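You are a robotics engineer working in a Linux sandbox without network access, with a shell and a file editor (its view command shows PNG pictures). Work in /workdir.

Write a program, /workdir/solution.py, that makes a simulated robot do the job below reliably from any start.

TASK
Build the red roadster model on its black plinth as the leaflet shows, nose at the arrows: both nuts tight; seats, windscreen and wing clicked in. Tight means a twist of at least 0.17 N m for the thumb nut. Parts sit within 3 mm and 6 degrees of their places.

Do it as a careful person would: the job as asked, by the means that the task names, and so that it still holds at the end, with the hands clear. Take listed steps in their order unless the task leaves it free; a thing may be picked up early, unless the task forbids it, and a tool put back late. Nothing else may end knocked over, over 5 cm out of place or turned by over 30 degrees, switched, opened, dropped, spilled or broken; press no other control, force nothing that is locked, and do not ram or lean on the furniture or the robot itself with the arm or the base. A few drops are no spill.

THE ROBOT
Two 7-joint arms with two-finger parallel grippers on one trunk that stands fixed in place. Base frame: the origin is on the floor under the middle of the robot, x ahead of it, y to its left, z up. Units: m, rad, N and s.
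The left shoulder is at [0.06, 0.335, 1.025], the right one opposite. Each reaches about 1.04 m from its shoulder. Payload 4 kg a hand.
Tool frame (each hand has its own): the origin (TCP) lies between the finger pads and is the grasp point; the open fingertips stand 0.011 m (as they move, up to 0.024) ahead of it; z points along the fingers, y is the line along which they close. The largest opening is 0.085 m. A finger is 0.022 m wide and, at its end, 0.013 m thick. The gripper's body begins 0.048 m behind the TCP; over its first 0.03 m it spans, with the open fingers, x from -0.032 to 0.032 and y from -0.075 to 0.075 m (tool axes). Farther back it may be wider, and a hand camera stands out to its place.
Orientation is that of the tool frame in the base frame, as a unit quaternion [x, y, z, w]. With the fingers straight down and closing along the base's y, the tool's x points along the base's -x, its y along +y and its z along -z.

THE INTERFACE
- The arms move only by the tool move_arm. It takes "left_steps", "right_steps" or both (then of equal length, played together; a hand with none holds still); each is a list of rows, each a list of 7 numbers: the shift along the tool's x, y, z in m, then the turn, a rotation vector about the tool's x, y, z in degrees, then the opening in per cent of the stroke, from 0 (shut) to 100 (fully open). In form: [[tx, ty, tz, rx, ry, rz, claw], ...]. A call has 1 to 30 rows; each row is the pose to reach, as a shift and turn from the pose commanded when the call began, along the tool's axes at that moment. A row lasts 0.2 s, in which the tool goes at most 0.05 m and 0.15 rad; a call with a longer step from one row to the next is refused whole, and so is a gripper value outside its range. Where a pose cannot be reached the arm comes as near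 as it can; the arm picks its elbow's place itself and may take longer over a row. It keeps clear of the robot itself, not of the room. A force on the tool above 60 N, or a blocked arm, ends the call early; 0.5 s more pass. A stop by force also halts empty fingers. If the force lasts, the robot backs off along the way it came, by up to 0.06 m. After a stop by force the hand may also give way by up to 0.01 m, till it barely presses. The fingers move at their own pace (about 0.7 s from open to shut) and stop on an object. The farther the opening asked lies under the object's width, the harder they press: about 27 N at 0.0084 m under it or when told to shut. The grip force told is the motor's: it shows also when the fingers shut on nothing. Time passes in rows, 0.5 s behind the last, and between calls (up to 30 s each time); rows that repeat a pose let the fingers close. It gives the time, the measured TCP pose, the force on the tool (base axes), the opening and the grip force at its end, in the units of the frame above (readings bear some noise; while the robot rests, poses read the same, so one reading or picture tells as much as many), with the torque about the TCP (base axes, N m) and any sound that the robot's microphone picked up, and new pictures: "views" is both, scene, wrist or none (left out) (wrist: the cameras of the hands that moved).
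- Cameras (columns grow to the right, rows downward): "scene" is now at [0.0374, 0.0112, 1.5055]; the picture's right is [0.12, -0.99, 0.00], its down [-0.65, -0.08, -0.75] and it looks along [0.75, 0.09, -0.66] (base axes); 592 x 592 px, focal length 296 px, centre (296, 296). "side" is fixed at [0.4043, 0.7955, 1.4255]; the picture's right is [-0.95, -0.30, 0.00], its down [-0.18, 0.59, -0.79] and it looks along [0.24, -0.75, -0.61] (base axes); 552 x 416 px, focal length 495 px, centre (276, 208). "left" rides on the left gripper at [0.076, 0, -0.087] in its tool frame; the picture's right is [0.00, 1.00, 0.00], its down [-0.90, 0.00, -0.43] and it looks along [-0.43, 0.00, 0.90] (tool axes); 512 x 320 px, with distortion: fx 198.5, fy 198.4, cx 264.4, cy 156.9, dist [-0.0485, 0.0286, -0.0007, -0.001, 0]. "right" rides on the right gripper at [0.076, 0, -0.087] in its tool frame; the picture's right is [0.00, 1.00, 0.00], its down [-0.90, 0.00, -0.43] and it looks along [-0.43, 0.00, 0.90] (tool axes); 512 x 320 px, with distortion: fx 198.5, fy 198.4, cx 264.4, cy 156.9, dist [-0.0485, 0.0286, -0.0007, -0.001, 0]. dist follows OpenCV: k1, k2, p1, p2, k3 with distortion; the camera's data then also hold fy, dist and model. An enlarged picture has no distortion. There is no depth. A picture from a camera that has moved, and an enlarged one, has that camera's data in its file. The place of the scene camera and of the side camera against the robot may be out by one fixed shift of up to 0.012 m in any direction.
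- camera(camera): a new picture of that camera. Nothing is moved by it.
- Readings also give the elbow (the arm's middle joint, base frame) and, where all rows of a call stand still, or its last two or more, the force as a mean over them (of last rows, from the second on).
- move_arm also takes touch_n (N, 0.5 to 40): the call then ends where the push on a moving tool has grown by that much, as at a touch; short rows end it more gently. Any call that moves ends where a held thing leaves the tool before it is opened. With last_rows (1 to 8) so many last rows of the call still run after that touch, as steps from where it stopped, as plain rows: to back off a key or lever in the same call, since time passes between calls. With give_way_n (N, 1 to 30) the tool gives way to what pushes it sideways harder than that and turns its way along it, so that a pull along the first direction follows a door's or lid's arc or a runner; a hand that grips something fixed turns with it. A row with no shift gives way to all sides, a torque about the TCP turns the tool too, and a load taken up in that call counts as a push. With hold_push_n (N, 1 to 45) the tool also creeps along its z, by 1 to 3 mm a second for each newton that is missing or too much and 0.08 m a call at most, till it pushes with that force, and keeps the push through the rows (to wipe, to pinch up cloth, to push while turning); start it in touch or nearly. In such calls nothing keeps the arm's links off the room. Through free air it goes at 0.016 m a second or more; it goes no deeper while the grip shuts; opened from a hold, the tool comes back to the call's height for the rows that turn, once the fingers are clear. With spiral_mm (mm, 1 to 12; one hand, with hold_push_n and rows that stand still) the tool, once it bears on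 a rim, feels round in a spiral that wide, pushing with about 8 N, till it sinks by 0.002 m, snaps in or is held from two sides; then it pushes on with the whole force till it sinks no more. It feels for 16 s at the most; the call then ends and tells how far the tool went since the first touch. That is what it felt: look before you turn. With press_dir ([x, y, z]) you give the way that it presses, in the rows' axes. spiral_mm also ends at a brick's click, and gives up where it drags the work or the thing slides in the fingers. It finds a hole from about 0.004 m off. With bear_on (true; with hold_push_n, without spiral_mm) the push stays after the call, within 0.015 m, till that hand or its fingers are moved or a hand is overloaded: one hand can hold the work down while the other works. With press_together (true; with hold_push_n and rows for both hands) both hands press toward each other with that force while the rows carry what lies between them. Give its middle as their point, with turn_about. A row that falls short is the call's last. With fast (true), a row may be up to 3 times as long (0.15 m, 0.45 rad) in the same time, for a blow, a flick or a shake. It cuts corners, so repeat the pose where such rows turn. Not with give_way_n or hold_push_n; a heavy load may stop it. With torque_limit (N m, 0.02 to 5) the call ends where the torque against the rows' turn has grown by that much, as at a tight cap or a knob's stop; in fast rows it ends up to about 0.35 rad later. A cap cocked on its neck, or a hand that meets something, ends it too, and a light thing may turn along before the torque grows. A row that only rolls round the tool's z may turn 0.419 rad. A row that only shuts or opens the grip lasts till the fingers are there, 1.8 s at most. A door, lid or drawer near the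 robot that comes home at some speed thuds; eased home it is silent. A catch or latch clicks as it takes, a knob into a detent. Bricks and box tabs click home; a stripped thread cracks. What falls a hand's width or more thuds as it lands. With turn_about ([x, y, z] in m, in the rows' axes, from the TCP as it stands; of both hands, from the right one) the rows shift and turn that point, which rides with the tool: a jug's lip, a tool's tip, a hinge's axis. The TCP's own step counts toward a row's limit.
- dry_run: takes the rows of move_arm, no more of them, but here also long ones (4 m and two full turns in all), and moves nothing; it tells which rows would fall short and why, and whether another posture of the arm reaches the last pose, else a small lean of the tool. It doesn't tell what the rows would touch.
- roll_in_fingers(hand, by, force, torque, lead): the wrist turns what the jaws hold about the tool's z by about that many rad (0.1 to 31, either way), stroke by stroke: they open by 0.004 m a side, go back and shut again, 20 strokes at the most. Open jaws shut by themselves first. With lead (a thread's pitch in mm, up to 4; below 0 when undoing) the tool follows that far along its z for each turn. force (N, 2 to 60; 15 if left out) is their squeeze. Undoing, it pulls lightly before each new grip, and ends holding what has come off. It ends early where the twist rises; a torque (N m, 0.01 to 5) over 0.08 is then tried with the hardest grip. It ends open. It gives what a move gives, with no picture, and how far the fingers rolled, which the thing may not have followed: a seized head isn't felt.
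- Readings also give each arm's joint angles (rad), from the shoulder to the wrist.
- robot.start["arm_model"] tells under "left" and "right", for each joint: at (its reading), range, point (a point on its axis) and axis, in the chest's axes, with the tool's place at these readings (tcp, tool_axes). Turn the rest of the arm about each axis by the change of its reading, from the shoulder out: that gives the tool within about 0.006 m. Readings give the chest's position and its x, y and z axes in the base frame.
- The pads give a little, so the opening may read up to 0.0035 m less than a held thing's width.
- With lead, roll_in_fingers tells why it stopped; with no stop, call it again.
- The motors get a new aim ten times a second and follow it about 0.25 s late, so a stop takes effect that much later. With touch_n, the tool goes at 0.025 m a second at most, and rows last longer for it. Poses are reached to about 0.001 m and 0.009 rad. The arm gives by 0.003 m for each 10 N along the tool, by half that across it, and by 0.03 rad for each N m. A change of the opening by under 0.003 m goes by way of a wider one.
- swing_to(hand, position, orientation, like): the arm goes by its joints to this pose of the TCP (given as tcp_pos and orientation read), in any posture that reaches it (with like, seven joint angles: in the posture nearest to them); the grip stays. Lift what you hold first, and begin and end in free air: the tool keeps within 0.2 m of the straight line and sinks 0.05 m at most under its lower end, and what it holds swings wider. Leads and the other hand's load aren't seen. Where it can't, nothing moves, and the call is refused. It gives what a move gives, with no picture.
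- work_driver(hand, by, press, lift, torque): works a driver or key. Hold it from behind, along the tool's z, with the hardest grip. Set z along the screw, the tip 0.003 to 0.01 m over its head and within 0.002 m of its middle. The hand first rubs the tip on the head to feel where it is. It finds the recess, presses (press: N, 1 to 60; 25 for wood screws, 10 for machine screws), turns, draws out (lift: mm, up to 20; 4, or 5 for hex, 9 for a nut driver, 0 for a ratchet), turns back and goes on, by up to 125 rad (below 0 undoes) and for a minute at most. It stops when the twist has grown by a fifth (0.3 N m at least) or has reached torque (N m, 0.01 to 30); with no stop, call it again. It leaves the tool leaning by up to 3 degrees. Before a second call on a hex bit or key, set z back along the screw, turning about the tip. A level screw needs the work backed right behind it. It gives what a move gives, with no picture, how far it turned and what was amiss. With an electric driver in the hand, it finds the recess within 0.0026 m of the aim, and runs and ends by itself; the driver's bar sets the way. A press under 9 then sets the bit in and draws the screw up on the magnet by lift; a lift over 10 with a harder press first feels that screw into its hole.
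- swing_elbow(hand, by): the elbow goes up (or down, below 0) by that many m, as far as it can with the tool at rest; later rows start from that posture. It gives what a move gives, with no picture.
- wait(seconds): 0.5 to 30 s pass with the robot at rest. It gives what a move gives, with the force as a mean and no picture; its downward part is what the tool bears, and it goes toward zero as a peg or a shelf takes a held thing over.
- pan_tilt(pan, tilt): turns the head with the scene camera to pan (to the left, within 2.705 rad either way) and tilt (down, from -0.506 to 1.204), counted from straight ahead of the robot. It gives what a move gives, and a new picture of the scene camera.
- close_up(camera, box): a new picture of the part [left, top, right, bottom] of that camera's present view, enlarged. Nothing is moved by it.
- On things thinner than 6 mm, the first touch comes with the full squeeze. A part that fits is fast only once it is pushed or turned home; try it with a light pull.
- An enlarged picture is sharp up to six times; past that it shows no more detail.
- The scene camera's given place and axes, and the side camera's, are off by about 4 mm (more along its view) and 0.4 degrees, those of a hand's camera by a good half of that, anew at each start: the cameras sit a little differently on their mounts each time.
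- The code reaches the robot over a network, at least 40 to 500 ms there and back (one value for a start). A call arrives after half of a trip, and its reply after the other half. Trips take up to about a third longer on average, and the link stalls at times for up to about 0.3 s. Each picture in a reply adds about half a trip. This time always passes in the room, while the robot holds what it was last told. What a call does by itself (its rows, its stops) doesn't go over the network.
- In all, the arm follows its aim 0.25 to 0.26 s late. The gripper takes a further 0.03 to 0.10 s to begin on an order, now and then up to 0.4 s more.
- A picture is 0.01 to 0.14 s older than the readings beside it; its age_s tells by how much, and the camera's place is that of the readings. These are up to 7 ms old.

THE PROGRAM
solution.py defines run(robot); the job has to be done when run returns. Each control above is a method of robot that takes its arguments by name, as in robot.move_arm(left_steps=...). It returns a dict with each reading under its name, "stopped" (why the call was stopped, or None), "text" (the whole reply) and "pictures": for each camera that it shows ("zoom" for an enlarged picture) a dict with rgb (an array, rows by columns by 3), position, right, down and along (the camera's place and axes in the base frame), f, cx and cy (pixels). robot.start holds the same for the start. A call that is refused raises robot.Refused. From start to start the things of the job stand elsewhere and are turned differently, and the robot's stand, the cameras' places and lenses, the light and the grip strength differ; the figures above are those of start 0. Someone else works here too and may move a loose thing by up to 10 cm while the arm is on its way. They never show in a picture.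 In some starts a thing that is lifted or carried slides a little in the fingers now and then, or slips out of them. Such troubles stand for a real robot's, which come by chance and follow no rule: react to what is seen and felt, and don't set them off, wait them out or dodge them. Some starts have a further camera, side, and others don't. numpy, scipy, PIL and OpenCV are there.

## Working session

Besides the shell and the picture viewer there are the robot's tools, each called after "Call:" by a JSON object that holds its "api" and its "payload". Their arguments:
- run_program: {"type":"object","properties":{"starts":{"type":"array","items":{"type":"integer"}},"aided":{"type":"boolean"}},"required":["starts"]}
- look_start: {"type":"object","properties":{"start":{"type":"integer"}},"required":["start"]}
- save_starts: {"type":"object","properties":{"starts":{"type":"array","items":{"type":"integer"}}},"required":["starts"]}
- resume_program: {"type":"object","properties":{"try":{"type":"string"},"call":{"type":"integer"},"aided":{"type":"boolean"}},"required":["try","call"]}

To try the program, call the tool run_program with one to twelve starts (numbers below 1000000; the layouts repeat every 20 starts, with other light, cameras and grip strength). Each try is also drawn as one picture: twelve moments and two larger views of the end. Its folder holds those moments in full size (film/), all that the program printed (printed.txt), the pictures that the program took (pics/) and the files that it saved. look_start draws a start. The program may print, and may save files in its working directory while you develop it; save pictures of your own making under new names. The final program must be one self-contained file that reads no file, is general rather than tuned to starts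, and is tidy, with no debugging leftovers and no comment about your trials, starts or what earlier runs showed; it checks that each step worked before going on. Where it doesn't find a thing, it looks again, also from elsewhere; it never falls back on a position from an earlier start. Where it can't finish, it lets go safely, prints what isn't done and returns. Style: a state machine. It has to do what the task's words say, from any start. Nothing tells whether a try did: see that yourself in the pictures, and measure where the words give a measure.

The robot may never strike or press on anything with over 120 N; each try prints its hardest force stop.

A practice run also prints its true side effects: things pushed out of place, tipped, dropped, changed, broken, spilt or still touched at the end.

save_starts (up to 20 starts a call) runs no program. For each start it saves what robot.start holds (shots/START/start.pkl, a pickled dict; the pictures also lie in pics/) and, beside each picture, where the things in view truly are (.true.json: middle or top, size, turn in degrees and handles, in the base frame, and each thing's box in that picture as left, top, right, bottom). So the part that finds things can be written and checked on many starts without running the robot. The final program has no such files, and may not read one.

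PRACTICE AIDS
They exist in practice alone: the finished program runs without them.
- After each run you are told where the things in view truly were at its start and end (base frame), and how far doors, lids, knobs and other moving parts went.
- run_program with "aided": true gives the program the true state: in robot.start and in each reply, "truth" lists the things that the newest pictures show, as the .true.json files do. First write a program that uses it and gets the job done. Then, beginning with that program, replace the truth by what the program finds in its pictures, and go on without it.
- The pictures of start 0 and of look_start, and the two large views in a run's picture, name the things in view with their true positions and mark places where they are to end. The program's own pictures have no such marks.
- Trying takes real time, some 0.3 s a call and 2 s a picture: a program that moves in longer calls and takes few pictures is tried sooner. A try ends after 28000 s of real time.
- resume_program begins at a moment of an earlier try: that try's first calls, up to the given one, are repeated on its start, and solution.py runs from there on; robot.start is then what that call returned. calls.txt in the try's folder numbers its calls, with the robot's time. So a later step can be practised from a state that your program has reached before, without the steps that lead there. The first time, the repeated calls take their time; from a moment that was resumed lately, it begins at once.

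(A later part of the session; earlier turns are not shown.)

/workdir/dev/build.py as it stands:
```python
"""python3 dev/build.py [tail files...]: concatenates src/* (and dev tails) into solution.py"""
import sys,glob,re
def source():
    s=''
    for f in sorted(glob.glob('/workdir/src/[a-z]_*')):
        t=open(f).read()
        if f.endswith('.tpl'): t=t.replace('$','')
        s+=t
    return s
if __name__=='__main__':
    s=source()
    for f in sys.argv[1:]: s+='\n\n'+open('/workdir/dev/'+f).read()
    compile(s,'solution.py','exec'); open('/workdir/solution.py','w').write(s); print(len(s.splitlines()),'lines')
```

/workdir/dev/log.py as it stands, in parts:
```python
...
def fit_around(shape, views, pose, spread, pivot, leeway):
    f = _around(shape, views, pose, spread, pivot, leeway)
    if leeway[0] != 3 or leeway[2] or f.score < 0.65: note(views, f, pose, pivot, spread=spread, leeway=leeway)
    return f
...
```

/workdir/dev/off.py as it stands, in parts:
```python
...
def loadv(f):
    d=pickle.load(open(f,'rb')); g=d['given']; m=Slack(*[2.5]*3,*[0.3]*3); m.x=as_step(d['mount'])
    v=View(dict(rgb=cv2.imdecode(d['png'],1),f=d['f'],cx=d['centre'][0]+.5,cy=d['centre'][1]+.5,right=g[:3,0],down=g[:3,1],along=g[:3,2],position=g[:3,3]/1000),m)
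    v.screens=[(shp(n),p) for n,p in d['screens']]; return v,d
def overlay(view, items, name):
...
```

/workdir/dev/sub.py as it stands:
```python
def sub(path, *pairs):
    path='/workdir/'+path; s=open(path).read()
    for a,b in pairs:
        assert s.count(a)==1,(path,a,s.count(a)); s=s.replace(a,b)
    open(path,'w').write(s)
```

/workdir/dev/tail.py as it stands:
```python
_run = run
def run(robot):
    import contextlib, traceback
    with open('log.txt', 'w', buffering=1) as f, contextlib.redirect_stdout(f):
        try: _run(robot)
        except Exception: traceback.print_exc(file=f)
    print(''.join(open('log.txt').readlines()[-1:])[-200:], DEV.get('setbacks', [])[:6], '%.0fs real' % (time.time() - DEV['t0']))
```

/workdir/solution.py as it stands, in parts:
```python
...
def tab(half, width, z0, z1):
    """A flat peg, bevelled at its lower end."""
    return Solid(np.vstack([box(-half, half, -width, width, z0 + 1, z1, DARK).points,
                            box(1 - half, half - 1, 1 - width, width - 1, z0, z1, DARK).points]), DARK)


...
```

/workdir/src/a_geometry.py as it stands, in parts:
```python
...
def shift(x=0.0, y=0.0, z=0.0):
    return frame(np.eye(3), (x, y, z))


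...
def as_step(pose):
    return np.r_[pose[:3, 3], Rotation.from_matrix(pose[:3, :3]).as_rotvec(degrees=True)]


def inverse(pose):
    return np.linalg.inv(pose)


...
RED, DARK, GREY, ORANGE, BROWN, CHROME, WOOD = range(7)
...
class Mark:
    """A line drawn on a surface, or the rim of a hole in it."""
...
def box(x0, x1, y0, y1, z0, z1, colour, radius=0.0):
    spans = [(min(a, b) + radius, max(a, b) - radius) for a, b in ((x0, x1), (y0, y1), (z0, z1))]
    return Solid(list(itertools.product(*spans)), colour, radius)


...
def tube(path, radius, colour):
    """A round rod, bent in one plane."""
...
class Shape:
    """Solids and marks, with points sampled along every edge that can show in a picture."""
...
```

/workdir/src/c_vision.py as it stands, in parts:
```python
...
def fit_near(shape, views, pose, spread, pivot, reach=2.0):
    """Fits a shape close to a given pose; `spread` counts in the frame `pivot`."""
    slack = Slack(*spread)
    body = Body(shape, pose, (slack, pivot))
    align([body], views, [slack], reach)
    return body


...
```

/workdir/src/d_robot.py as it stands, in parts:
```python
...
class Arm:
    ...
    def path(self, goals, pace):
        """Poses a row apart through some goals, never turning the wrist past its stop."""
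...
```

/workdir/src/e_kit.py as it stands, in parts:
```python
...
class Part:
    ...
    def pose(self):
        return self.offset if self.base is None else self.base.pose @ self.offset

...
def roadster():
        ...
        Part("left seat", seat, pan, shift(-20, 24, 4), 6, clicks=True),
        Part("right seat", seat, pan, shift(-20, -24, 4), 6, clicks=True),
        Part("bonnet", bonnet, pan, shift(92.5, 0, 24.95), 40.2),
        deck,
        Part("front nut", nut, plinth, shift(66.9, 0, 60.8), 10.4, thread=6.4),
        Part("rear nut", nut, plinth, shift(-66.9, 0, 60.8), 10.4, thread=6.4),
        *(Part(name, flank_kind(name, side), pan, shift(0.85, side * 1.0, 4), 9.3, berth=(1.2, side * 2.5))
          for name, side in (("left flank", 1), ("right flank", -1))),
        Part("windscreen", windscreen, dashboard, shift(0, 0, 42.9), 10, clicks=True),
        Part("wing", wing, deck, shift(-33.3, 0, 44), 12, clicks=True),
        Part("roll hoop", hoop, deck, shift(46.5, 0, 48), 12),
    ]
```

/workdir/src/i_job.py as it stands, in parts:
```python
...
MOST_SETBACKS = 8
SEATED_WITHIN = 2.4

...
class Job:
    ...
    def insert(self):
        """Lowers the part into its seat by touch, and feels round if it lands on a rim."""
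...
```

View /tmp/m.png

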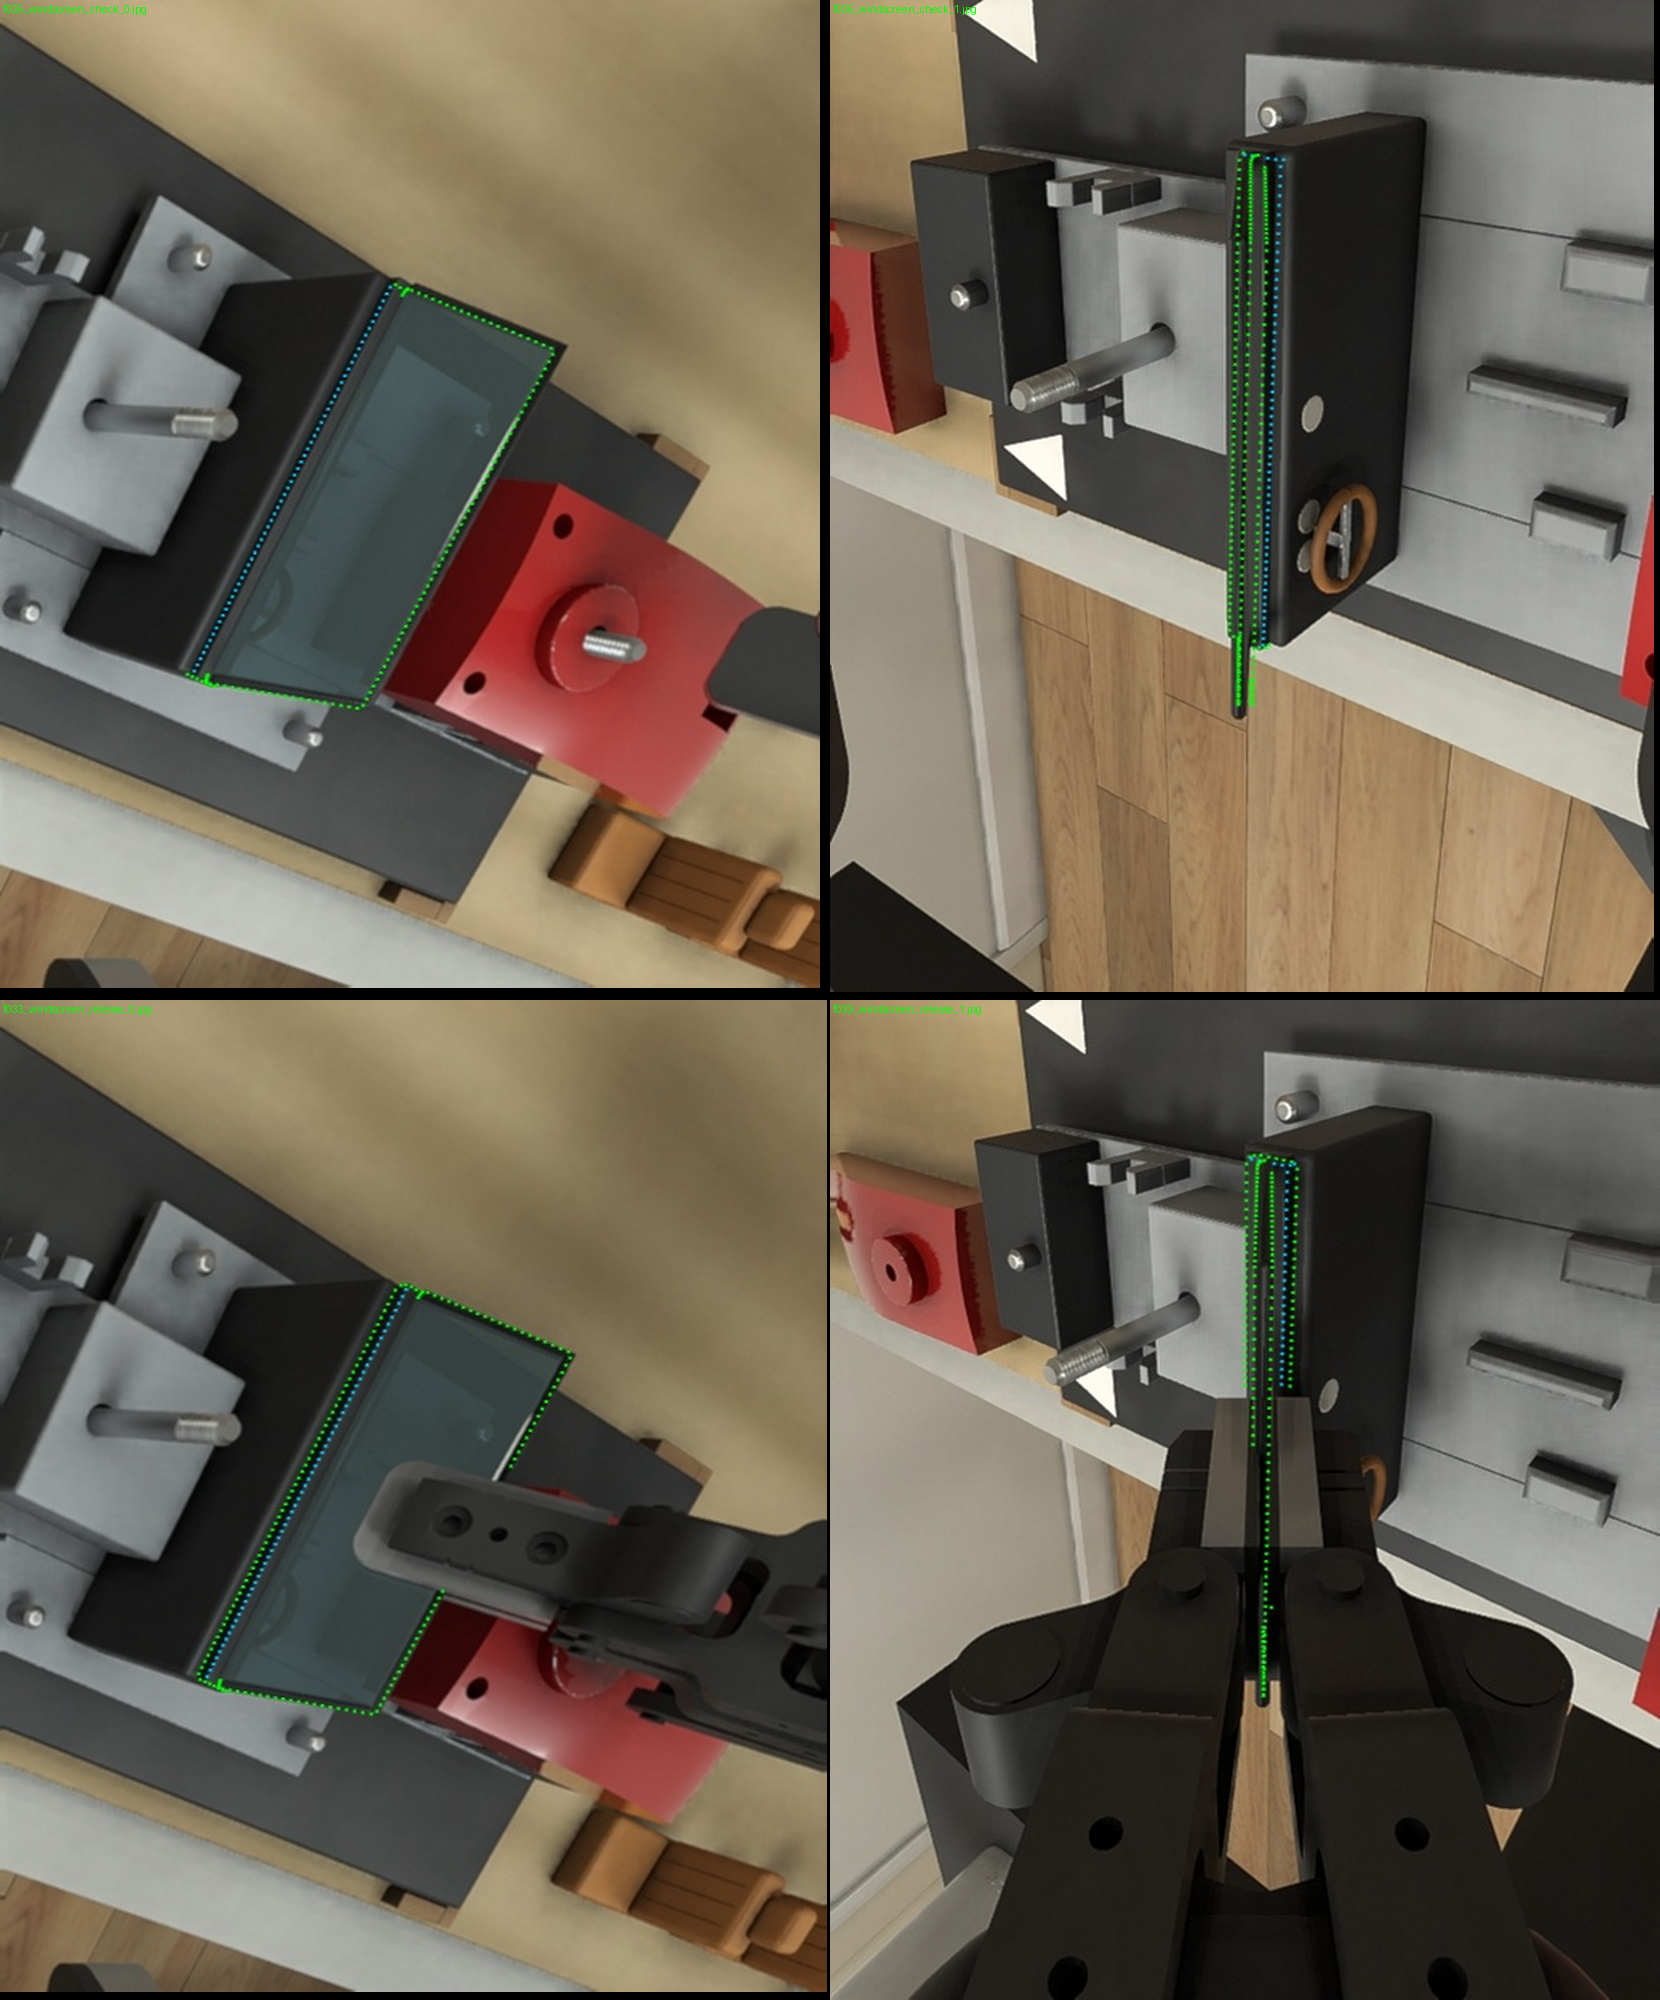

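```bash
cd /workdir; cat src/b_parts.tpl; cat dev/off.py
```

```text
# ---------------------------------------------------------------------------------------------
# The kit
# ---------------------------------------------------------------------------------------------

def plinth_shape():
    length, width, stud, collar, collar_top = $159.59, $71.54, $66.92, $10.85, $6.09
    shank, thread, top = $2.92, $2.97, $71.19
    base, tip, middle, half = $130.79, $155.27, $58.04, $10.2
    solids = [box(-length, length, -width, width, -12, 0, DARK, 0.8)]
    for x in (-stud, stud):
        solids += [lathe((x, 0, 0), 2, [(0, collar), (collar_top, collar)], DARK),
                   lathe((x, 0, 0), 2, [(collar_top, shank), (56, shank)], CHROME),
                   lathe((x, 0, 0), 2, [(56, thread), (top - 1.5, thread), (top, 1.7)], CHROME)]
    arrows = [Mark([(base, y - half, 0), (tip, y, 0), (base, y + half, 0), (base, y - half, 0)])
              for y in (-middle, middle)]
    return Shape(solids, arrows, spacing=2.0)


def pin(x, y, z0, z1, radius):
    return lathe((x, y, 0), 2, [(z0, radius), (z1 - 1.5, radius), (z1, radius - 1.3)], CHROME, 12)


def rib(x0, x1, y0, y1, top):
    return Solid(np.vstack([box(x0, x1, y0, y1, 4, top - 1.2, GREY).points,
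                            box(x0 + 1.2, x1 - 1.2, y0 + 1.2, y1 - 1.2, 4, top, GREY).points]), GREY)


def pan_shape():
    strip, sill, block, nose, deck, seat = $27.87, $53.8, $21.77, $27.34, $24.94, $24
    fork_in, fork_out, fork_top, hole = $22.42, $27.42, $23.09, $3.43
    solids = [box($-142.94, $142.77, -strip, strip, 0, 4, GREY, 0.4),
              box($-60.14, $61.52, -sill, sill, 0, 4, GREY, 0.4),
              box($34.66, $78.39, -block, block, 4, deck, GREY, 0.8),
              box($-76.12, $-42.29, -block, block, 4, deck, GREY, 0.8),
              box($115.47, $142.19, -nose, nose, 4, deck, DARK, 0.8),
              box($-142.83, $-102.15, -nose, nose, 4, deck, DARK, 0.8),
              pin($121.43, 0, deck, 31, 3), pin($-108.25, 0, deck, 31, 3),
              rib($-22.29, $6.92, -2.2, 2.2, $10.98)]
    for side in (1, -1):
        solids += [pin($49.55, side * $43.88, 4, $13.26, 3), pin($-51.2, side * $43.88, 4, $13.28, 3),
                   pin($26.59, side * $31.91, 4, $12.36, 2.4),
                   rib($-25.25, $-9.33, side * seat - 4.2, side * seat + 4.2, $10.01)]
        for axle in ($91.41, $-88.11):
            y0, y1 = side * fork_in, side * fork_out
            solids += [box(axle - 7.6, axle + 7.6, y0, y1, 4, $13.65, GREY)]
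            solids += [Solid([(axle + way * dx, y, z) for y in (y0, y1) for dx, z in
                              ((2.7, 12), (2.7, fork_top - 4), (5, fork_top), (7.6, fork_top),
                               (7.6, 12))], GREY) for way in (1, -1)]
    return Shape(solids, [Mark(circle((x, 0, deck), hole)) for x in ($66.49, $-67.2)], spacing=2.0)


def wheels_shape():
    inner, outer, tyre, bevel, sleeve, grip = $46.95, $61.91, $21.93, $2.01, $21.63, $5.92
    solids = [lathe((0, 0, 0), 1, [(-inner, 2.3), (inner, 2.3)], CHROME, 16),
              lathe((0, 0, 0), 1, [(-sleeve, grip - 2), (3 - sleeve, grip), (sleeve - 3, grip),
                                   (sleeve, grip - 2)], DARK, 16)]
    for side in (1, -1):
        rings = [(inner, tyre - bevel), (inner + 2, tyre), (outer - 2, tyre), (outer, tyre - bevel)]
        solids.append(lathe((0, 0, 0), 1, [(side * y, r) for y, r in rings], DARK, 40))
    return Shape(solids)


def dashboard_shape():
    half, width, top, slot, gap = $6.88, $45.21, $42.87, $20.35, $2.28
    x, y, z = $-13, $23.97, $32.96
    solids = [box(-half, half, -width, width, 0, top, DARK, 1.2)]
    solids += tube(circle((x, y, z), $9.19, 0, 12), 1.3, ORANGE)
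    return Shape(solids, [outline(-gap, gap, -slot, slot, top),
                          Mark(circle((-half, 0, $35.64), 3.2, 0, 12), (-1, 0, 0))])


def console_shape():
    half, width, high = $24.84, $5.87, $20.69
    profile = [(-half, 0), (half, 0), (half, high), ($15.59, high), (-half, $14.86)]
    x, z = $4.5, $23
    return Shape([Solid([(x, y, z) for x, z in profile for y in (-width, width)], DARK),
                  lathe((x, 0, z), 2, [(-2.1, 0.8), (-0.9, 2.1), (0.9, 2.1), (2.1, 0.8)], CHROME, 10)], spacing=1.0)


def seat_shape():
    width, back, head = $14.41, $14.32, $7.84
    return Shape([box($-16.2, $18.58, -width, width, 0, $10.57, ORANGE, 1.8),
                  box($-17.12, $-6.25, -back, back, 8, $41.38, ORANGE, 2.5),
                  box($-18.07, $-9.33, -head, head, 39, $52.42, ORANGE, 2.3)], spacing=1.0)


def panel(profile, width, crown):
    """A curved body panel from (x, height of its sides)."""
    return loft([[(x, -width, 0), (x, width, 0)]
                 + [(x, k * width, z + crown * (1 - k * k)) for k in (-1, -0.5, 0, 0.5, 1)]
                 for x, z in profile], RED)


def bonnet_shape():
    profile = [($-58.43, $20.12), (-25, $22.09), (0, $23.2), (12, $21.43), (24, $20.47), (35, $15.26),
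               (45, $9.17), ($51.79, $3.83)]
    x, radius, top = $-26, $12.92, $29.68
    return Shape(panel(profile, $27.91, $2.16) + [lathe((x, 0, 0), 2, [(15, radius), (top, radius)], RED)],
                 [Mark(circle((x, 0, top), $3.41))])


def deck_shape():
    profile = [($-51.18, $16.04), (-47, $20.1), (-42, $22.55), (-25, $25.13), (0, $26.87), (12, $26.81),
               (30, $24.44), ($52.52, $21.91)]
    x, radius, top = $26.57, $12.79, $29.77
    hoop_x, hoop_y, hoop_z, hoop_r, slot = $46.52, $19.96, $23.62, $2.88, $2.82
    marks = [Mark(circle((x, 0, top), $3.4)), outline($-41.56, $-24.97, -slot, slot, $24.98, $27.3)]
    marks += [Mark(circle((hoop_x, y, hoop_z), hoop_r, n=16)) for y in (-hoop_y, hoop_y)]
    return Shape(panel(profile, $27.96, $2.26) + [lathe((x, 0, 0), 2, [(15, radius), (top, radius)], RED)],
                 marks)


def nut_shape():
    radius, top = $12.04, $10.33
    return Shape([lathe((0, 0, 0), 2, [(0, radius), (top, radius)], GREY, 32)],
                 [Mark(circle((0, 0, top), $3.4))], spacing=1.0)


def flank_shape(side):
    """side is 1 for the left flank and -1 for the right one."""
    inner, door, rear, front, arch, arch_z = 27.5, $45.97, $-42.21, $33.3, $25.56, $12.09
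    axles = ($-89.14, $90.68)
    # x, underside, inner top, top, outermost y
    table = np.array([($-146.07, $3.73, $37.11, $38.36, $45.28), (-141, $3.29, $41.77, $43.05, $52.45),
                      (-133, $1.4, $44.39, $46.34, $56.98), (-115, 0, $46.31, $48.89, $61.2),
                      (-100, 0, $47.45, $53.5, $61.27), (-89, 0, $47.77, $52.33, $64.57),
                      (-75, 0, $46.87, $53.66, $60.81), (-63, 0, $45.01, $47.09, $61.09),
                      (-42, 0, $42.87, $44.6, $59.19), (-20, 0, 40, $41.39, $57.49), (0, 0, 40, $40.61, $56.81),
                      (18, 0, 40, $41.05, $57.33), (34, 0, $41.05, $42.77, $58), (66, 0, $42.73, $45.28, $60.09),
                      (80, 0, $43.58, $48.57, $60.93), (91, 0, $43.85, $48.69, $63.36),
                      (104, 0, $42.49, $45.66, $62.92), (117, 0, $39.24, $40.53, $59.49),
                      (128, $1.02, $35.55, $36.78, $56.11), (137, $2.82, $30.41, $32.25, $51.61),
                      ($143.74, $4.03, $25.2, $24.98, $41.05)])
    tuck, low, high, ridge, shoulder_y, shoulder_z = $1.88, $0.18, $0.79, $0.62, $0.95, $0.86

    def section(x, wall, arched):
        under, inner_top, top, outer = (np.interp(x, table[:, 0], column) for column in table.T[1:])
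        span, height = outer - inner, top - under
        points = [(outer - tuck, under), (outer, under + low * height), (outer, under + high * height),
                  (inner + shoulder_y * span, under + shoulder_z * height),
                  (inner + ridge * span, top), (wall, inner_top if wall == inner else top), (wall, under)]
        rise = arch_z + np.sqrt(max(arch ** 2 - min((x - a) ** 2 for a in axles), 0)) if arched else 0
        return [(x, side * y, max(z, rise)) for y, z in points]

    stations = table[:, 0]
    runs = [([*stations[:3], axles[0] - arch], inner, False), ([axles[0] + arch, rear], inner, False),
            ([rear, *stations[9:12], front], door, False), ([front, 50, axles[1] - arch], inner, False),
            ([axles[1] + arch, *stations[-3:]], inner, False)]
    runs += [(a - arch * np.cos(np.linspace(0, np.pi, 11)), inner, True) for a in axles]
    return Shape([solid for xs, wall, arched in runs
                  for solid in loft([section(x, wall, arched) for x in xs], RED)], spacing=2.0)


def tab(half, width, z0, z1):
    """A flat peg, bevelled at its lower end."""
    return Solid(np.vstack([box(-half, half, -width, width, z0 + 1, z1, DARK).points,
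                            box(1 - half, half - 1, 1 - width, width - 1, z0, z1, DARK).points]), DARK)


def windscreen_shape():
    """The origin is under the sill, above the middle of the tab."""
    back, front, width = $-4.42, $3.64, $44.59
    (x0, y0, z0), (x1, y1, z1) = ($-0.29, $43.8, $3.09), ($-17.34, $37.84, $25.84)
    corners = np.array([(x0, y0, z0), (x1, y1, z1), (x1, -y1, z1), (x0, -y0, z0)])
    glass = Solid(np.vstack([corners - (0.5, 0, 0), corners + (0.5, 0, 0)]), DARK)
    return Shape([box(back, front, -width, width, 0, $2.77, DARK, 0.3), glass,
                  *tube(corners, $1.1, DARK), tab($1.93, $19.85, $-9.95, 0)])


def wing_shape():
    """The origin is on the top of the blade."""
    chord, span, plate, outer = $10.84, $48.29, $12.73, $50.13
    solids = [box(-chord, chord, -span, span, $-4.01, 0, DARK, 1.7), tab($7.84, $2.48, $-29.09, -3)]
    solids += [box(-plate, plate, side * (outer - 2.2), side * outer, $-8.24, $3.7, RED, 0.9)
               for side in (1, -1)]
    return Shape(solids)


def hoop_shape():
    """The origin is in the middle of the top bar."""
    half, bend = $20.05, $8.35
    quarter = [(half - bend * (1 - np.sin(a)), -bend * (1 - np.cos(a)))
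               for a in np.linspace(0, np.pi / 2, 5)] + [(half, $-35.2)]
    path = [(0, -y, z) for y, z in quarter[::-1]] + [(0, y, z) for y, z in quarter]
    return Shape(tube(path, $2.35, CHROME), spacing=1.0)


def hoop_stand_shape():
    half, width, top, hole = $7.86, $29.95, $12.18, $20.12
    return Shape([box(-half, half, -width, width, 0, top, BROWN, 0.5)],
                 [Mark(circle((0, y, top), 2.9, n=16)) for y in (-hole, hole)])


def windscreen_stand_shape():
    half, width, top = $10.78, $21.99, $9.75
    return Shape([box(-half, half, -width, width, 0, top, BROWN, 0.5)])


def wing_stand_shape():
    half, width, top = $15.01, $11.95, $12.39
    return Shape([box(-half, half, -width, width, 0, top, BROWN, 0.5)])


def fingertip(opening):
    """How far the fingers' ends stand ahead of the TCP."""
    return np.sqrt(57.5 ** 2 - (opening / 2 - 5.5) ** 2) - 33


@functools.cache
def fingers_shape(opening):
    """The two fingers with their links, in the tool frame."""
    pad, tip = opening / 2, fingertip(opening)
    lug = -0.31 * opening - tip
    links = [(11, [(0, 0), (11, 0), (14, -20), (14, -38), (0, -38)]),
             (8, [(7, -36), (32, -42), (32, -57), (5, -50)]),
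             (8, [(28, lug), (37, lug), (37, -80), (28, -80)]),
             (20, [(1, -42), (13, -38), (25, -57), (62 - pad, -80 - tip), (7 - pad, -80 - tip)])]
    return Shape([Solid([(x, side * (pad + y), tip + z) for x in (-half, half) for y, z in corners], DARK)
                  for side in (1, -1) for half, corners in links], spacing=2.5)


@functools.cache
def palm_shape():
    """The gripper's body with its camera and the wrist, in the tool frame."""
    return Shape([box(-38, 38, -42, 42, -150, -62, DARK), box(-20, 20, -65, 65, -110, -72, DARK),
                  box(30, 100, -16, 16, -125, -78, DARK), box(-58, -30, -20, 20, -145, -98, DARK),
                  box(30, 78, -50, 50, -195, -145, GREY),
                  lathe((0, 0, 0), 2, [(-350, 50), (-150, 50)], GREY, 8)], spacing=6.0)
"""offline helpers: the program's namespace, and views dumped by log.py"""
import sys,pickle,glob,numpy as np,cv2
sys.path.insert(0,'/workdir/dev'); import build
exec(compile(build.source(),'sol','exec'),globals())
np.set_printoptions(precision=2,suppress=True,linewidth=200)
PL,PARTS=roadster(); SHAPES={p.kind.name:p.shape for p in (PL,*PARTS)}; SHAPES.update({p.kind.name+' stand':p.kind.stand for p in PARTS if p.kind.stand})
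KINDS={p.kind.name:p.kind for p in (PL,*PARTS)}
def shp(n): return SHAPES[n] if n in SHAPES else palm_shape() if n=='palm' else fingers_shape(round(n))
def loadv(f):
    d=pickle.load(open(f,'rb')); g=d['given']; m=Slack(*[2.5]*3,*[0.3]*3); m.x=as_step(d['mount'])
    v=View(dict(rgb=cv2.imdecode(d['png'],1),f=d['f'],cx=d['centre'][0]+.5,cy=d['centre'][1]+.5,right=g[:3,0],down=g[:3,1],along=g[:3,2],position=g[:3,3]/1000),m)
    v.screens=[(shp(n),p) for n,p in d['screens']]; return v,d
def overlay(view, items, name):
    im = np.ascontiguousarray(np.clip(view.rgb, 0, 255).astype(np.uint8))
    for k, (shape, pose) in enumerate(items):
        e = view.edges(shape, pose)
        if not len(e.index): continue
        for p, r in zip(view.project(carry(pose, e.points)), e.rim):
            cv2.circle(im, tuple(int(round(a * 16)) for a in p), 8, ((0, 255, 0) if r else (0, 200, 255)) if k == 0 else (255, 0, 255), -1, cv2.LINE_AA, 4)
    cv2.imwrite(name, im[..., ::-1])
```

```bash
cd /workdir; cat src/a_geometry.py
```

```text
"""Builds the roadster model on its plinth.

Every part is known by its shape alone. The head camera proposes where a part lies, a hand
camera measures it by fitting the shape's edges, and the same fit tells how the part sits in
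the fingers, where its place on the car is, and whether it has arrived there.

Lengths are in mm and angles in degrees. A pose is a 4 x 4 matrix. The frame of every part is
that of the car: x to the nose, y to the car's left, z up.
"""
import collections
import enum
import functools
import itertools
from dataclasses import dataclass, field, replace

import cv2
import numpy as np
from scipy.ndimage import distance_transform_edt, maximum_filter
from scipy.spatial import ConvexHull
from scipy.spatial.transform import Rotation

# ---------------------------------------------------------------------------------------------
# Poses
# ---------------------------------------------------------------------------------------------

UP = np.array([0.0, 0.0, 1.0])


def unit(v):
    v = np.asarray(v, float)
    return v / np.maximum(np.linalg.norm(v, axis=-1, keepdims=True), 1e-12)


def frame(axes, origin):
    pose = np.eye(4)
    pose[:3, :3], pose[:3, 3] = axes, origin
    return pose


def shift(x=0.0, y=0.0, z=0.0):
    return frame(np.eye(3), (x, y, z))


def turn(x=0.0, y=0.0, z=0.0):
    """The turn by a rotation vector."""
    return frame(cv2.Rodrigues(np.radians([x, y, z]))[0], (0, 0, 0))


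def step(six):
    """The pose that shifts by six[:3] and turns by the rotation vector six[3:]."""
    return shift(*six[:3]) @ turn(*six[3:])


def as_step(pose):
    return np.r_[pose[:3, 3], Rotation.from_matrix(pose[:3, :3]).as_rotvec(degrees=True)]


def inverse(pose):
    return np.linalg.inv(pose)


def carry(pose, points):
    return np.asarray(points, float) @ pose[:3, :3].T + pose[:3, 3]


def apart(a, b, at=(0, 0, 0)):
    """How far two poses of a thing differ: mm at its point `at`, and degrees."""
    return (float(np.linalg.norm(carry(a, at) - carry(b, at))),
            float(np.linalg.norm(as_step(inverse(a) @ b)[3:])))


def heading(v):
    return float(np.degrees(np.arctan2(v[1], v[0])))


# ---------------------------------------------------------------------------------------------
# Shapes
# ---------------------------------------------------------------------------------------------

RED, DARK, GREY, ORANGE, BROWN, CHROME, WOOD = range(7)


class Solid:
    """A convex body: the hull of some points, grown all round by a radius."""

    def __init__(self, points, colour, radius=0.0):
        self.points, self.colour, self.radius = np.array(points, float), colour, radius

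    def hull(self):
        """The bounding planes, and the edges as (corner, corner, normal, normal)."""
        hull = ConvexHull(self.points)
        normals, edges = hull.equations[:, :3], []
        for face, (corners, neighbours) in enumerate(zip(hull.simplices, hull.neighbors)):
            for k, other in enumerate(neighbours):
                if face < other and normals[face] @ normals[other] < 0.99999:
                    edges.append((corners[k - 1], corners[k - 2], normals[face], normals[other]))
        keep = np.unique(hull.equations.round(4), axis=0, return_index=True)[1]
        return hull.equations[keep] - [0, 0, 0, self.radius], edges


class Mark:
    """A line drawn on a surface, or the rim of a hole in it."""

    def __init__(self, points, normal=UP):
        self.points, self.normal = np.array(points, float), np.array(normal, float)


def box(x0, x1, y0, y1, z0, z1, colour, radius=0.0):
    spans = [(min(a, b) + radius, max(a, b) - radius) for a, b in ((x0, x1), (y0, y1), (z0, z1))]
    return Solid(list(itertools.product(*spans)), colour, radius)


def circle(centre, radius, axis=2, n=24):
    angles = np.linspace(0, 2 * np.pi, n + 1)
    points = np.tile(np.array(centre, float), (n + 1, 1))
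    points[:, axis - 2] += radius * np.cos(angles)
    points[:, axis - 1] += radius * np.sin(angles)
    return points


def lathe(centre, axis, rings, colour, n=24):
    """A turned body; rings are (place along the axis, radius)."""
    return Solid(np.vstack([circle(centre + at * np.eye(3)[axis], radius, axis, n)[1:]
                            for at, radius in rings]), colour)


def loft(sections, colour):
    return [Solid(np.vstack(pair), colour) for pair in zip(sections, sections[1:])]


def tube(path, radius, colour):
    """A round rod, bent in one plane."""
    path = np.array(path, float)
    legs = unit(np.diff(path, axis=0))
    normal = unit(np.cross(legs[0], legs[1]))
    before, after = np.vstack([legs[:1], legs]), np.vstack([legs, legs[-1:]])
    mitres = np.cross(normal, before + after) / (1 + (before * after).sum(1, keepdims=True))
    ring = circle((0, 0, 0), radius, n=14)[1:]
    return loft([at + ring[:, :1] * normal + ring[:, 1:2] * mitre
                 for at, mitre in zip(path, mitres)], colour)


def outline(x0, x1, y0, y1, z0, z1=None):
    z1 = z0 if z1 is None else z1
    return Mark([(x0, y0, z0), (x1, y0, z1), (x1, y1, z1), (x0, y1, z0), (x0, y0, z0)])


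class Shape:
    """Solids and marks, with points sampled along every edge that can show in a picture."""

    def __init__(self, solids, marks=(), spacing=1.5):
        self.solids, self.marks = solids, marks
        hulls = [solid.hull() for solid in solids]
        self.planes = np.vstack([planes for planes, _ in hulls])
        self.starts = np.cumsum([0] + [len(planes) for planes, _ in hulls[:-1]])
        lines, first = [], 0
        for solid, (_, edges) in zip(solids, hulls):
            lines += [(first + i, first + j, *n1, *n2, solid.radius, solid.colour, n1 @ n2 < 0.6)
                      for i, j, n1, n2 in edges]
            first += len(solid.points)
        for mark in marks:
            lines += [(first + i, first + i + 1, *mark.normal, *mark.normal, 0, CHROME, True)
                      for i in range(len(mark.points) - 1)]
            first += len(mark.points)
        points = np.vstack([piece.points for piece in (*solids, *marks)])
        lines = np.array(lines, float)
        ends = lines[:, :2].astype(int)
        lengths = np.linalg.norm(points[ends[:, 1]] - points[ends[:, 0]], axis=1)
        counts = np.where(lengths < 0.3, 0, np.ceil(lengths / spacing)).astype(int)
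        share = np.concatenate([(np.arange(n) + 0.5) / max(n, 1) for n in counts])[:, None]
        lines, ends = np.repeat(lines, counts, 0), np.repeat(ends, counts, 0)
        at = points[ends[:, 0]] * (1 - share) + points[ends[:, 1]] * share
        n1, n2, radius = lines[:, 2:5], lines[:, 5:8], lines[:, 8:9]
        bare = (np.all(n1 == n2, axis=1) | (np.minimum(self.gap(at + (radius + 0.4) * n1),
                                                       self.gap(at + (radius + 0.4) * n2)) > 0.3))
        self.ends, self.share, self.at = ends[bare], share[bare], at[bare]
        self.tangent = unit(points[self.ends[:, 1]] - points[self.ends[:, 0]])
        self.n1, self.n2, self.radius = n1[bare], n2[bare], radius[bare]
        self.colour, self.crease = lines[bare, 9].astype(int), lines[bare, 10] > 0
        self.skin = self.at + self.radius * unit(self.n1 + self.n2)
        self.hull = self.skin[ConvexHull(self.skin).vertices]
        self.centre, self.size = (self.hull.min(0) + self.hull.max(0)) / 2, np.ptp(self.hull, axis=0)
        self.no_edges = Edges(*np.zeros((6, 0)))
        self.bounds = self.around(0)

    def core(self):
        """Points inside the shape, each as far as can be from those before it."""
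        inner = []
        for solid in self.solids:
            corners, middle = solid.points[::len(solid.points) // 16 + 1], solid.points.mean(axis=0)
            inner += [0.4 * (a + b) + 0.2 * middle for a in corners for b in corners]
        inner, chosen = np.array(inner), []
        distances = np.linalg.norm(inner - self.centre, axis=1)
        for _ in range(40):
            chosen.append(inner[distances.argmax()])
            distances = np.minimum(distances, np.linalg.norm(inner - chosen[-1], axis=1))
        return np.array(chosen)

    def around(self, margin):
        """The corners of a box that leaves a margin round the shape."""
        return self.centre + (self.size / 2 + margin) * list(itertools.product((-1, 1), repeat=3))

    def gap(self, points):
        """About how far each point is from the shape; below zero inside it."""
        heights = points @ self.planes[:, :3].T + self.planes[:, 3]
        return np.maximum.reduceat(heights, self.starts, axis=1).min(axis=1)

    def hides(self, points, eye):
        """Whether the shape lies between each point and the eye."""
        rays = eye - points
        aside = np.linalg.norm(np.cross(unit(rays), self.centre - eye), axis=1)
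        hidden = aside < np.linalg.norm(self.size) / 2
        if not hidden.any():
            return hidden
        height = points[hidden] @ self.planes[:, :3].T + self.planes[:, 3]
        slope = rays[hidden] @ self.planes[:, :3].T
        slope[np.abs(slope) < 1e-9] = 1e-9
        cross = -height / slope
        enter = np.maximum.reduceat(np.where(slope < 0, cross, 0.0), self.starts, axis=1)
        leave = np.minimum.reduceat(np.where(slope > 0, cross, 1.0), self.starts, axis=1)
        hidden[hidden] = (enter < leave).any(axis=1)
        return hidden

    def edges_seen(self, pose, eye, screens=(), most=10000):
        """The edge points that an eye sees of the shape at a pose; screens are (shape, pose)."""
        eye = carry(inverse(pose), eye)
        sight = unit(eye - self.at)
        facing1, facing2 = (self.n1 * sight).sum(1), (self.n2 * sight).sum(1)
        rim = facing1 * facing2 < 0
        index = np.flatnonzero(rim | (self.crease & (np.minimum(facing1, facing2) > 0.12)))
        index = index[::len(index) // most + 1]
        rim, sight, tangent = rim[index], sight[index], self.tangent[index]
        mean = unit(self.n1[index] + self.n2[index])
        across = np.cross(tangent, sight)
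        seen = np.linalg.norm(across, axis=1) > 0.25
        across = unit(across) * np.sign((across * mean).sum(1, keepdims=True))
        outward = np.where(rim[:, None], across, mean)
        points = self.at[index] + self.radius[index] * outward
        probes = points + outward * (0.3 + 0.5 * self.radius[index]) + 0.3 * sight
        seen[seen] = ~self.hides(probes[seen], eye)
        for shape, place in screens:
            into = inverse(place) @ pose
            if shape is not self or np.linalg.norm(carry(into, self.centre) - self.centre) > 20:
                seen[seen] = ~shape.hides(carry(into, probes[seen]), carry(into, eye))
        weight = np.where(rim, 1.0, 0.6 / (1 + 3 * self.radius[index, 0]))
        return Edges(index, points, tangent, outward, rim, weight).pick(seen)


def clearance(one, pose, other, other_pose, enough=10.0):
    """About how far two shapes are from each other, up to `enough`; below zero if they overlap."""
    least = enough
    between = np.linalg.norm(carry(pose, one.centre) - carry(other_pose, other.centre))
    if between > (np.linalg.norm(one.size) + np.linalg.norm(other.size)) / 2 + enough:
        return least
    for a, b, into in ((one, other, inverse(other_pose) @ pose), (other, one, inverse(pose) @ other_pose)):
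        points = carry(into, a.skin)
        points = points[np.all(np.abs(points - b.centre) < b.size / 2 + enough, axis=1)]
        if len(points):
            least = min(least, b.gap(points).min())
    return float(least)


def overlap(one, pose, other, other_pose, error):
    """Whether two shapes share more room than an error of so many mm can explain."""
    gap = clearance(one, pose, other, other_pose)
    shared = gap < 1 and np.mean(other.gap(carry(inverse(other_pose) @ pose, one.core)) < 0.7)
    return gap < -error or shared > error / 12


@dataclass
class Edges:
    index: np.ndarray
    points: np.ndarray
    tangent: np.ndarray
    outward: np.ndarray
    rim: np.ndarray
    weight: np.ndarray

    def pick(self, which):
        return Edges(*(values[which] for values in vars(self).values()))
```

```bash
cd /workdir; cat > /tmp/p.py <<'E'
import sys; sys.path.insert(0,'/workdir/dev')
from sub import sub
sub('src/b_parts.tpl',('''    return Shape([box(back, front, -width, width, 0, $2.77, DARK, 0.3), glass,
                  *tube(corners, $1.1, DARK), tab($1.93, $19.85, $-9.95, 0)])''','''    inside = corners - (0, 1.15, 0) * np.sign(corners) - np.outer((0, 1, 1, 0), (-0.66, 0, 0.88))
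    faces = np.array([(0.8, 0, 0.6), (-0.8, 0, -0.6)])
    return Shape([box(back, front, -width, width, 0, $2.77, DARK, 0.3), glass,
                  *tube(corners, $1.1, DARK), tab($1.93, $19.85, $-9.95, 0)],
                 [Mark(inside + 0.7 * face, face) for face in faces])'''))
sub('src/e_kit.py',('shift(0, 0, 42.9), 10','shift(0, 0, 43.3), 10'),('shift(-33.3, 0, 44), 12','shift(-33.3, 0, 43.15), 12'),('shift(46.5, 0, 48), 12','shift(46.5, 0, 46.55), 12'))
E
python3 /tmp/p.py; cat > /tmp/t5.py <<'E'
import sys; sys.path.insert(0,'/workdir/dev')
from off import *
for n in ('027_windscreen_approach','031_windscreen_bring','033_windscreen_release','035_windscreen_check','037_windscreen_approach','043_windscreen_check'):
    vs=[loadv(f) for f in sorted(glob.glob('/workdir/runs/015_start3/f%s_*.pkl'%n))]; d=vs[0][1]; views=[v for v,_ in vs]; s=SHAPES['windscreen']
    f=fit_around(s,views,d['prior'],d['spread'],d['pivot'],d['leeway']); g=fit_near(s,views,d['prior'],[.5]*6,d['pivot'],1.0)
    print(n,'%.2f/%d'%(f.score,f.count),as_step(inverse(d['pivot'])@f.pose@inverse(d['prior'])@d['pivot']),'tight %.2f/%d'%(g.score,g.count),as_step(inverse(d['pivot'])@g.pose@inverse(d['prior'])@d['pivot']))
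    if n[:3]=='035': overlay(views[0],[(s,f.pose)],'/tmp/o.png')
E
python3 /tmp/t5.py
```

```text
027_windscreen_approach 0.84/662 [-0.15 -0.96  0.55  2.47  0.05 -0.11] tight 0.70/620 [-0.11 -0.68  0.12  1.93  0.23  0.17]
031_windscreen_bring 0.73/542 [-0.07 -0.92 -0.1   0.45 -0.33  0.18] tight 0.73/574 [-0.07 -1.19 -0.09  0.11 -0.33  0.54]
033_windscreen_release 0.76/506 [-0.69 -0.19 -0.15 -0.01 -0.03  0.33] tight 0.76/506 [-0.63 -0.19 -0.14 -0.03 -0.05  0.32]
035_windscreen_check 0.77/690 [ 0.87  0.35 -0.15 -0.29  1.44  0.51] tight 0.68/689 [ 0.66  0.26 -0.44 -0.4  -0.54  0.67]
037_windscreen_approach 0.88/618 [ 0.59 -0.01  2.28 -1.06 -1.25  0.6 ] tight 0.74/604 [ 0.44  0.11  0.11 -0.16  0.4   0.25]
043_windscreen_check 0.79/685 [ 0.85  0.28 -0.11 -0.18  1.82  0.58] tight 0.73/700 [ 0.67  0.18 -0.34 -0.19 -0.06  0.67]
```

```bash
cd /workdir; python3 - <<'E'
import sys; sys.path.insert(0,'/workdir/dev')
from sub import sub
sub('src/i_job.py',('SEATED_WITHIN = 2.4','SEATED_WITHIN = 2.8'))
E
python3 dev/build.py log.py tail.py; df -h /workdir | tail -1; du -sh runs; (setsid nohup sh -c 'for i in $(seq 1 40); do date; free -m | sed -n 2p; uptime; sleep 120; done' > /tmp/mon.txt 2>&1 &)
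```

```text
2297 lines
/dev/vda        252G  2.7G   79G   4% /
1.1G	runs
```

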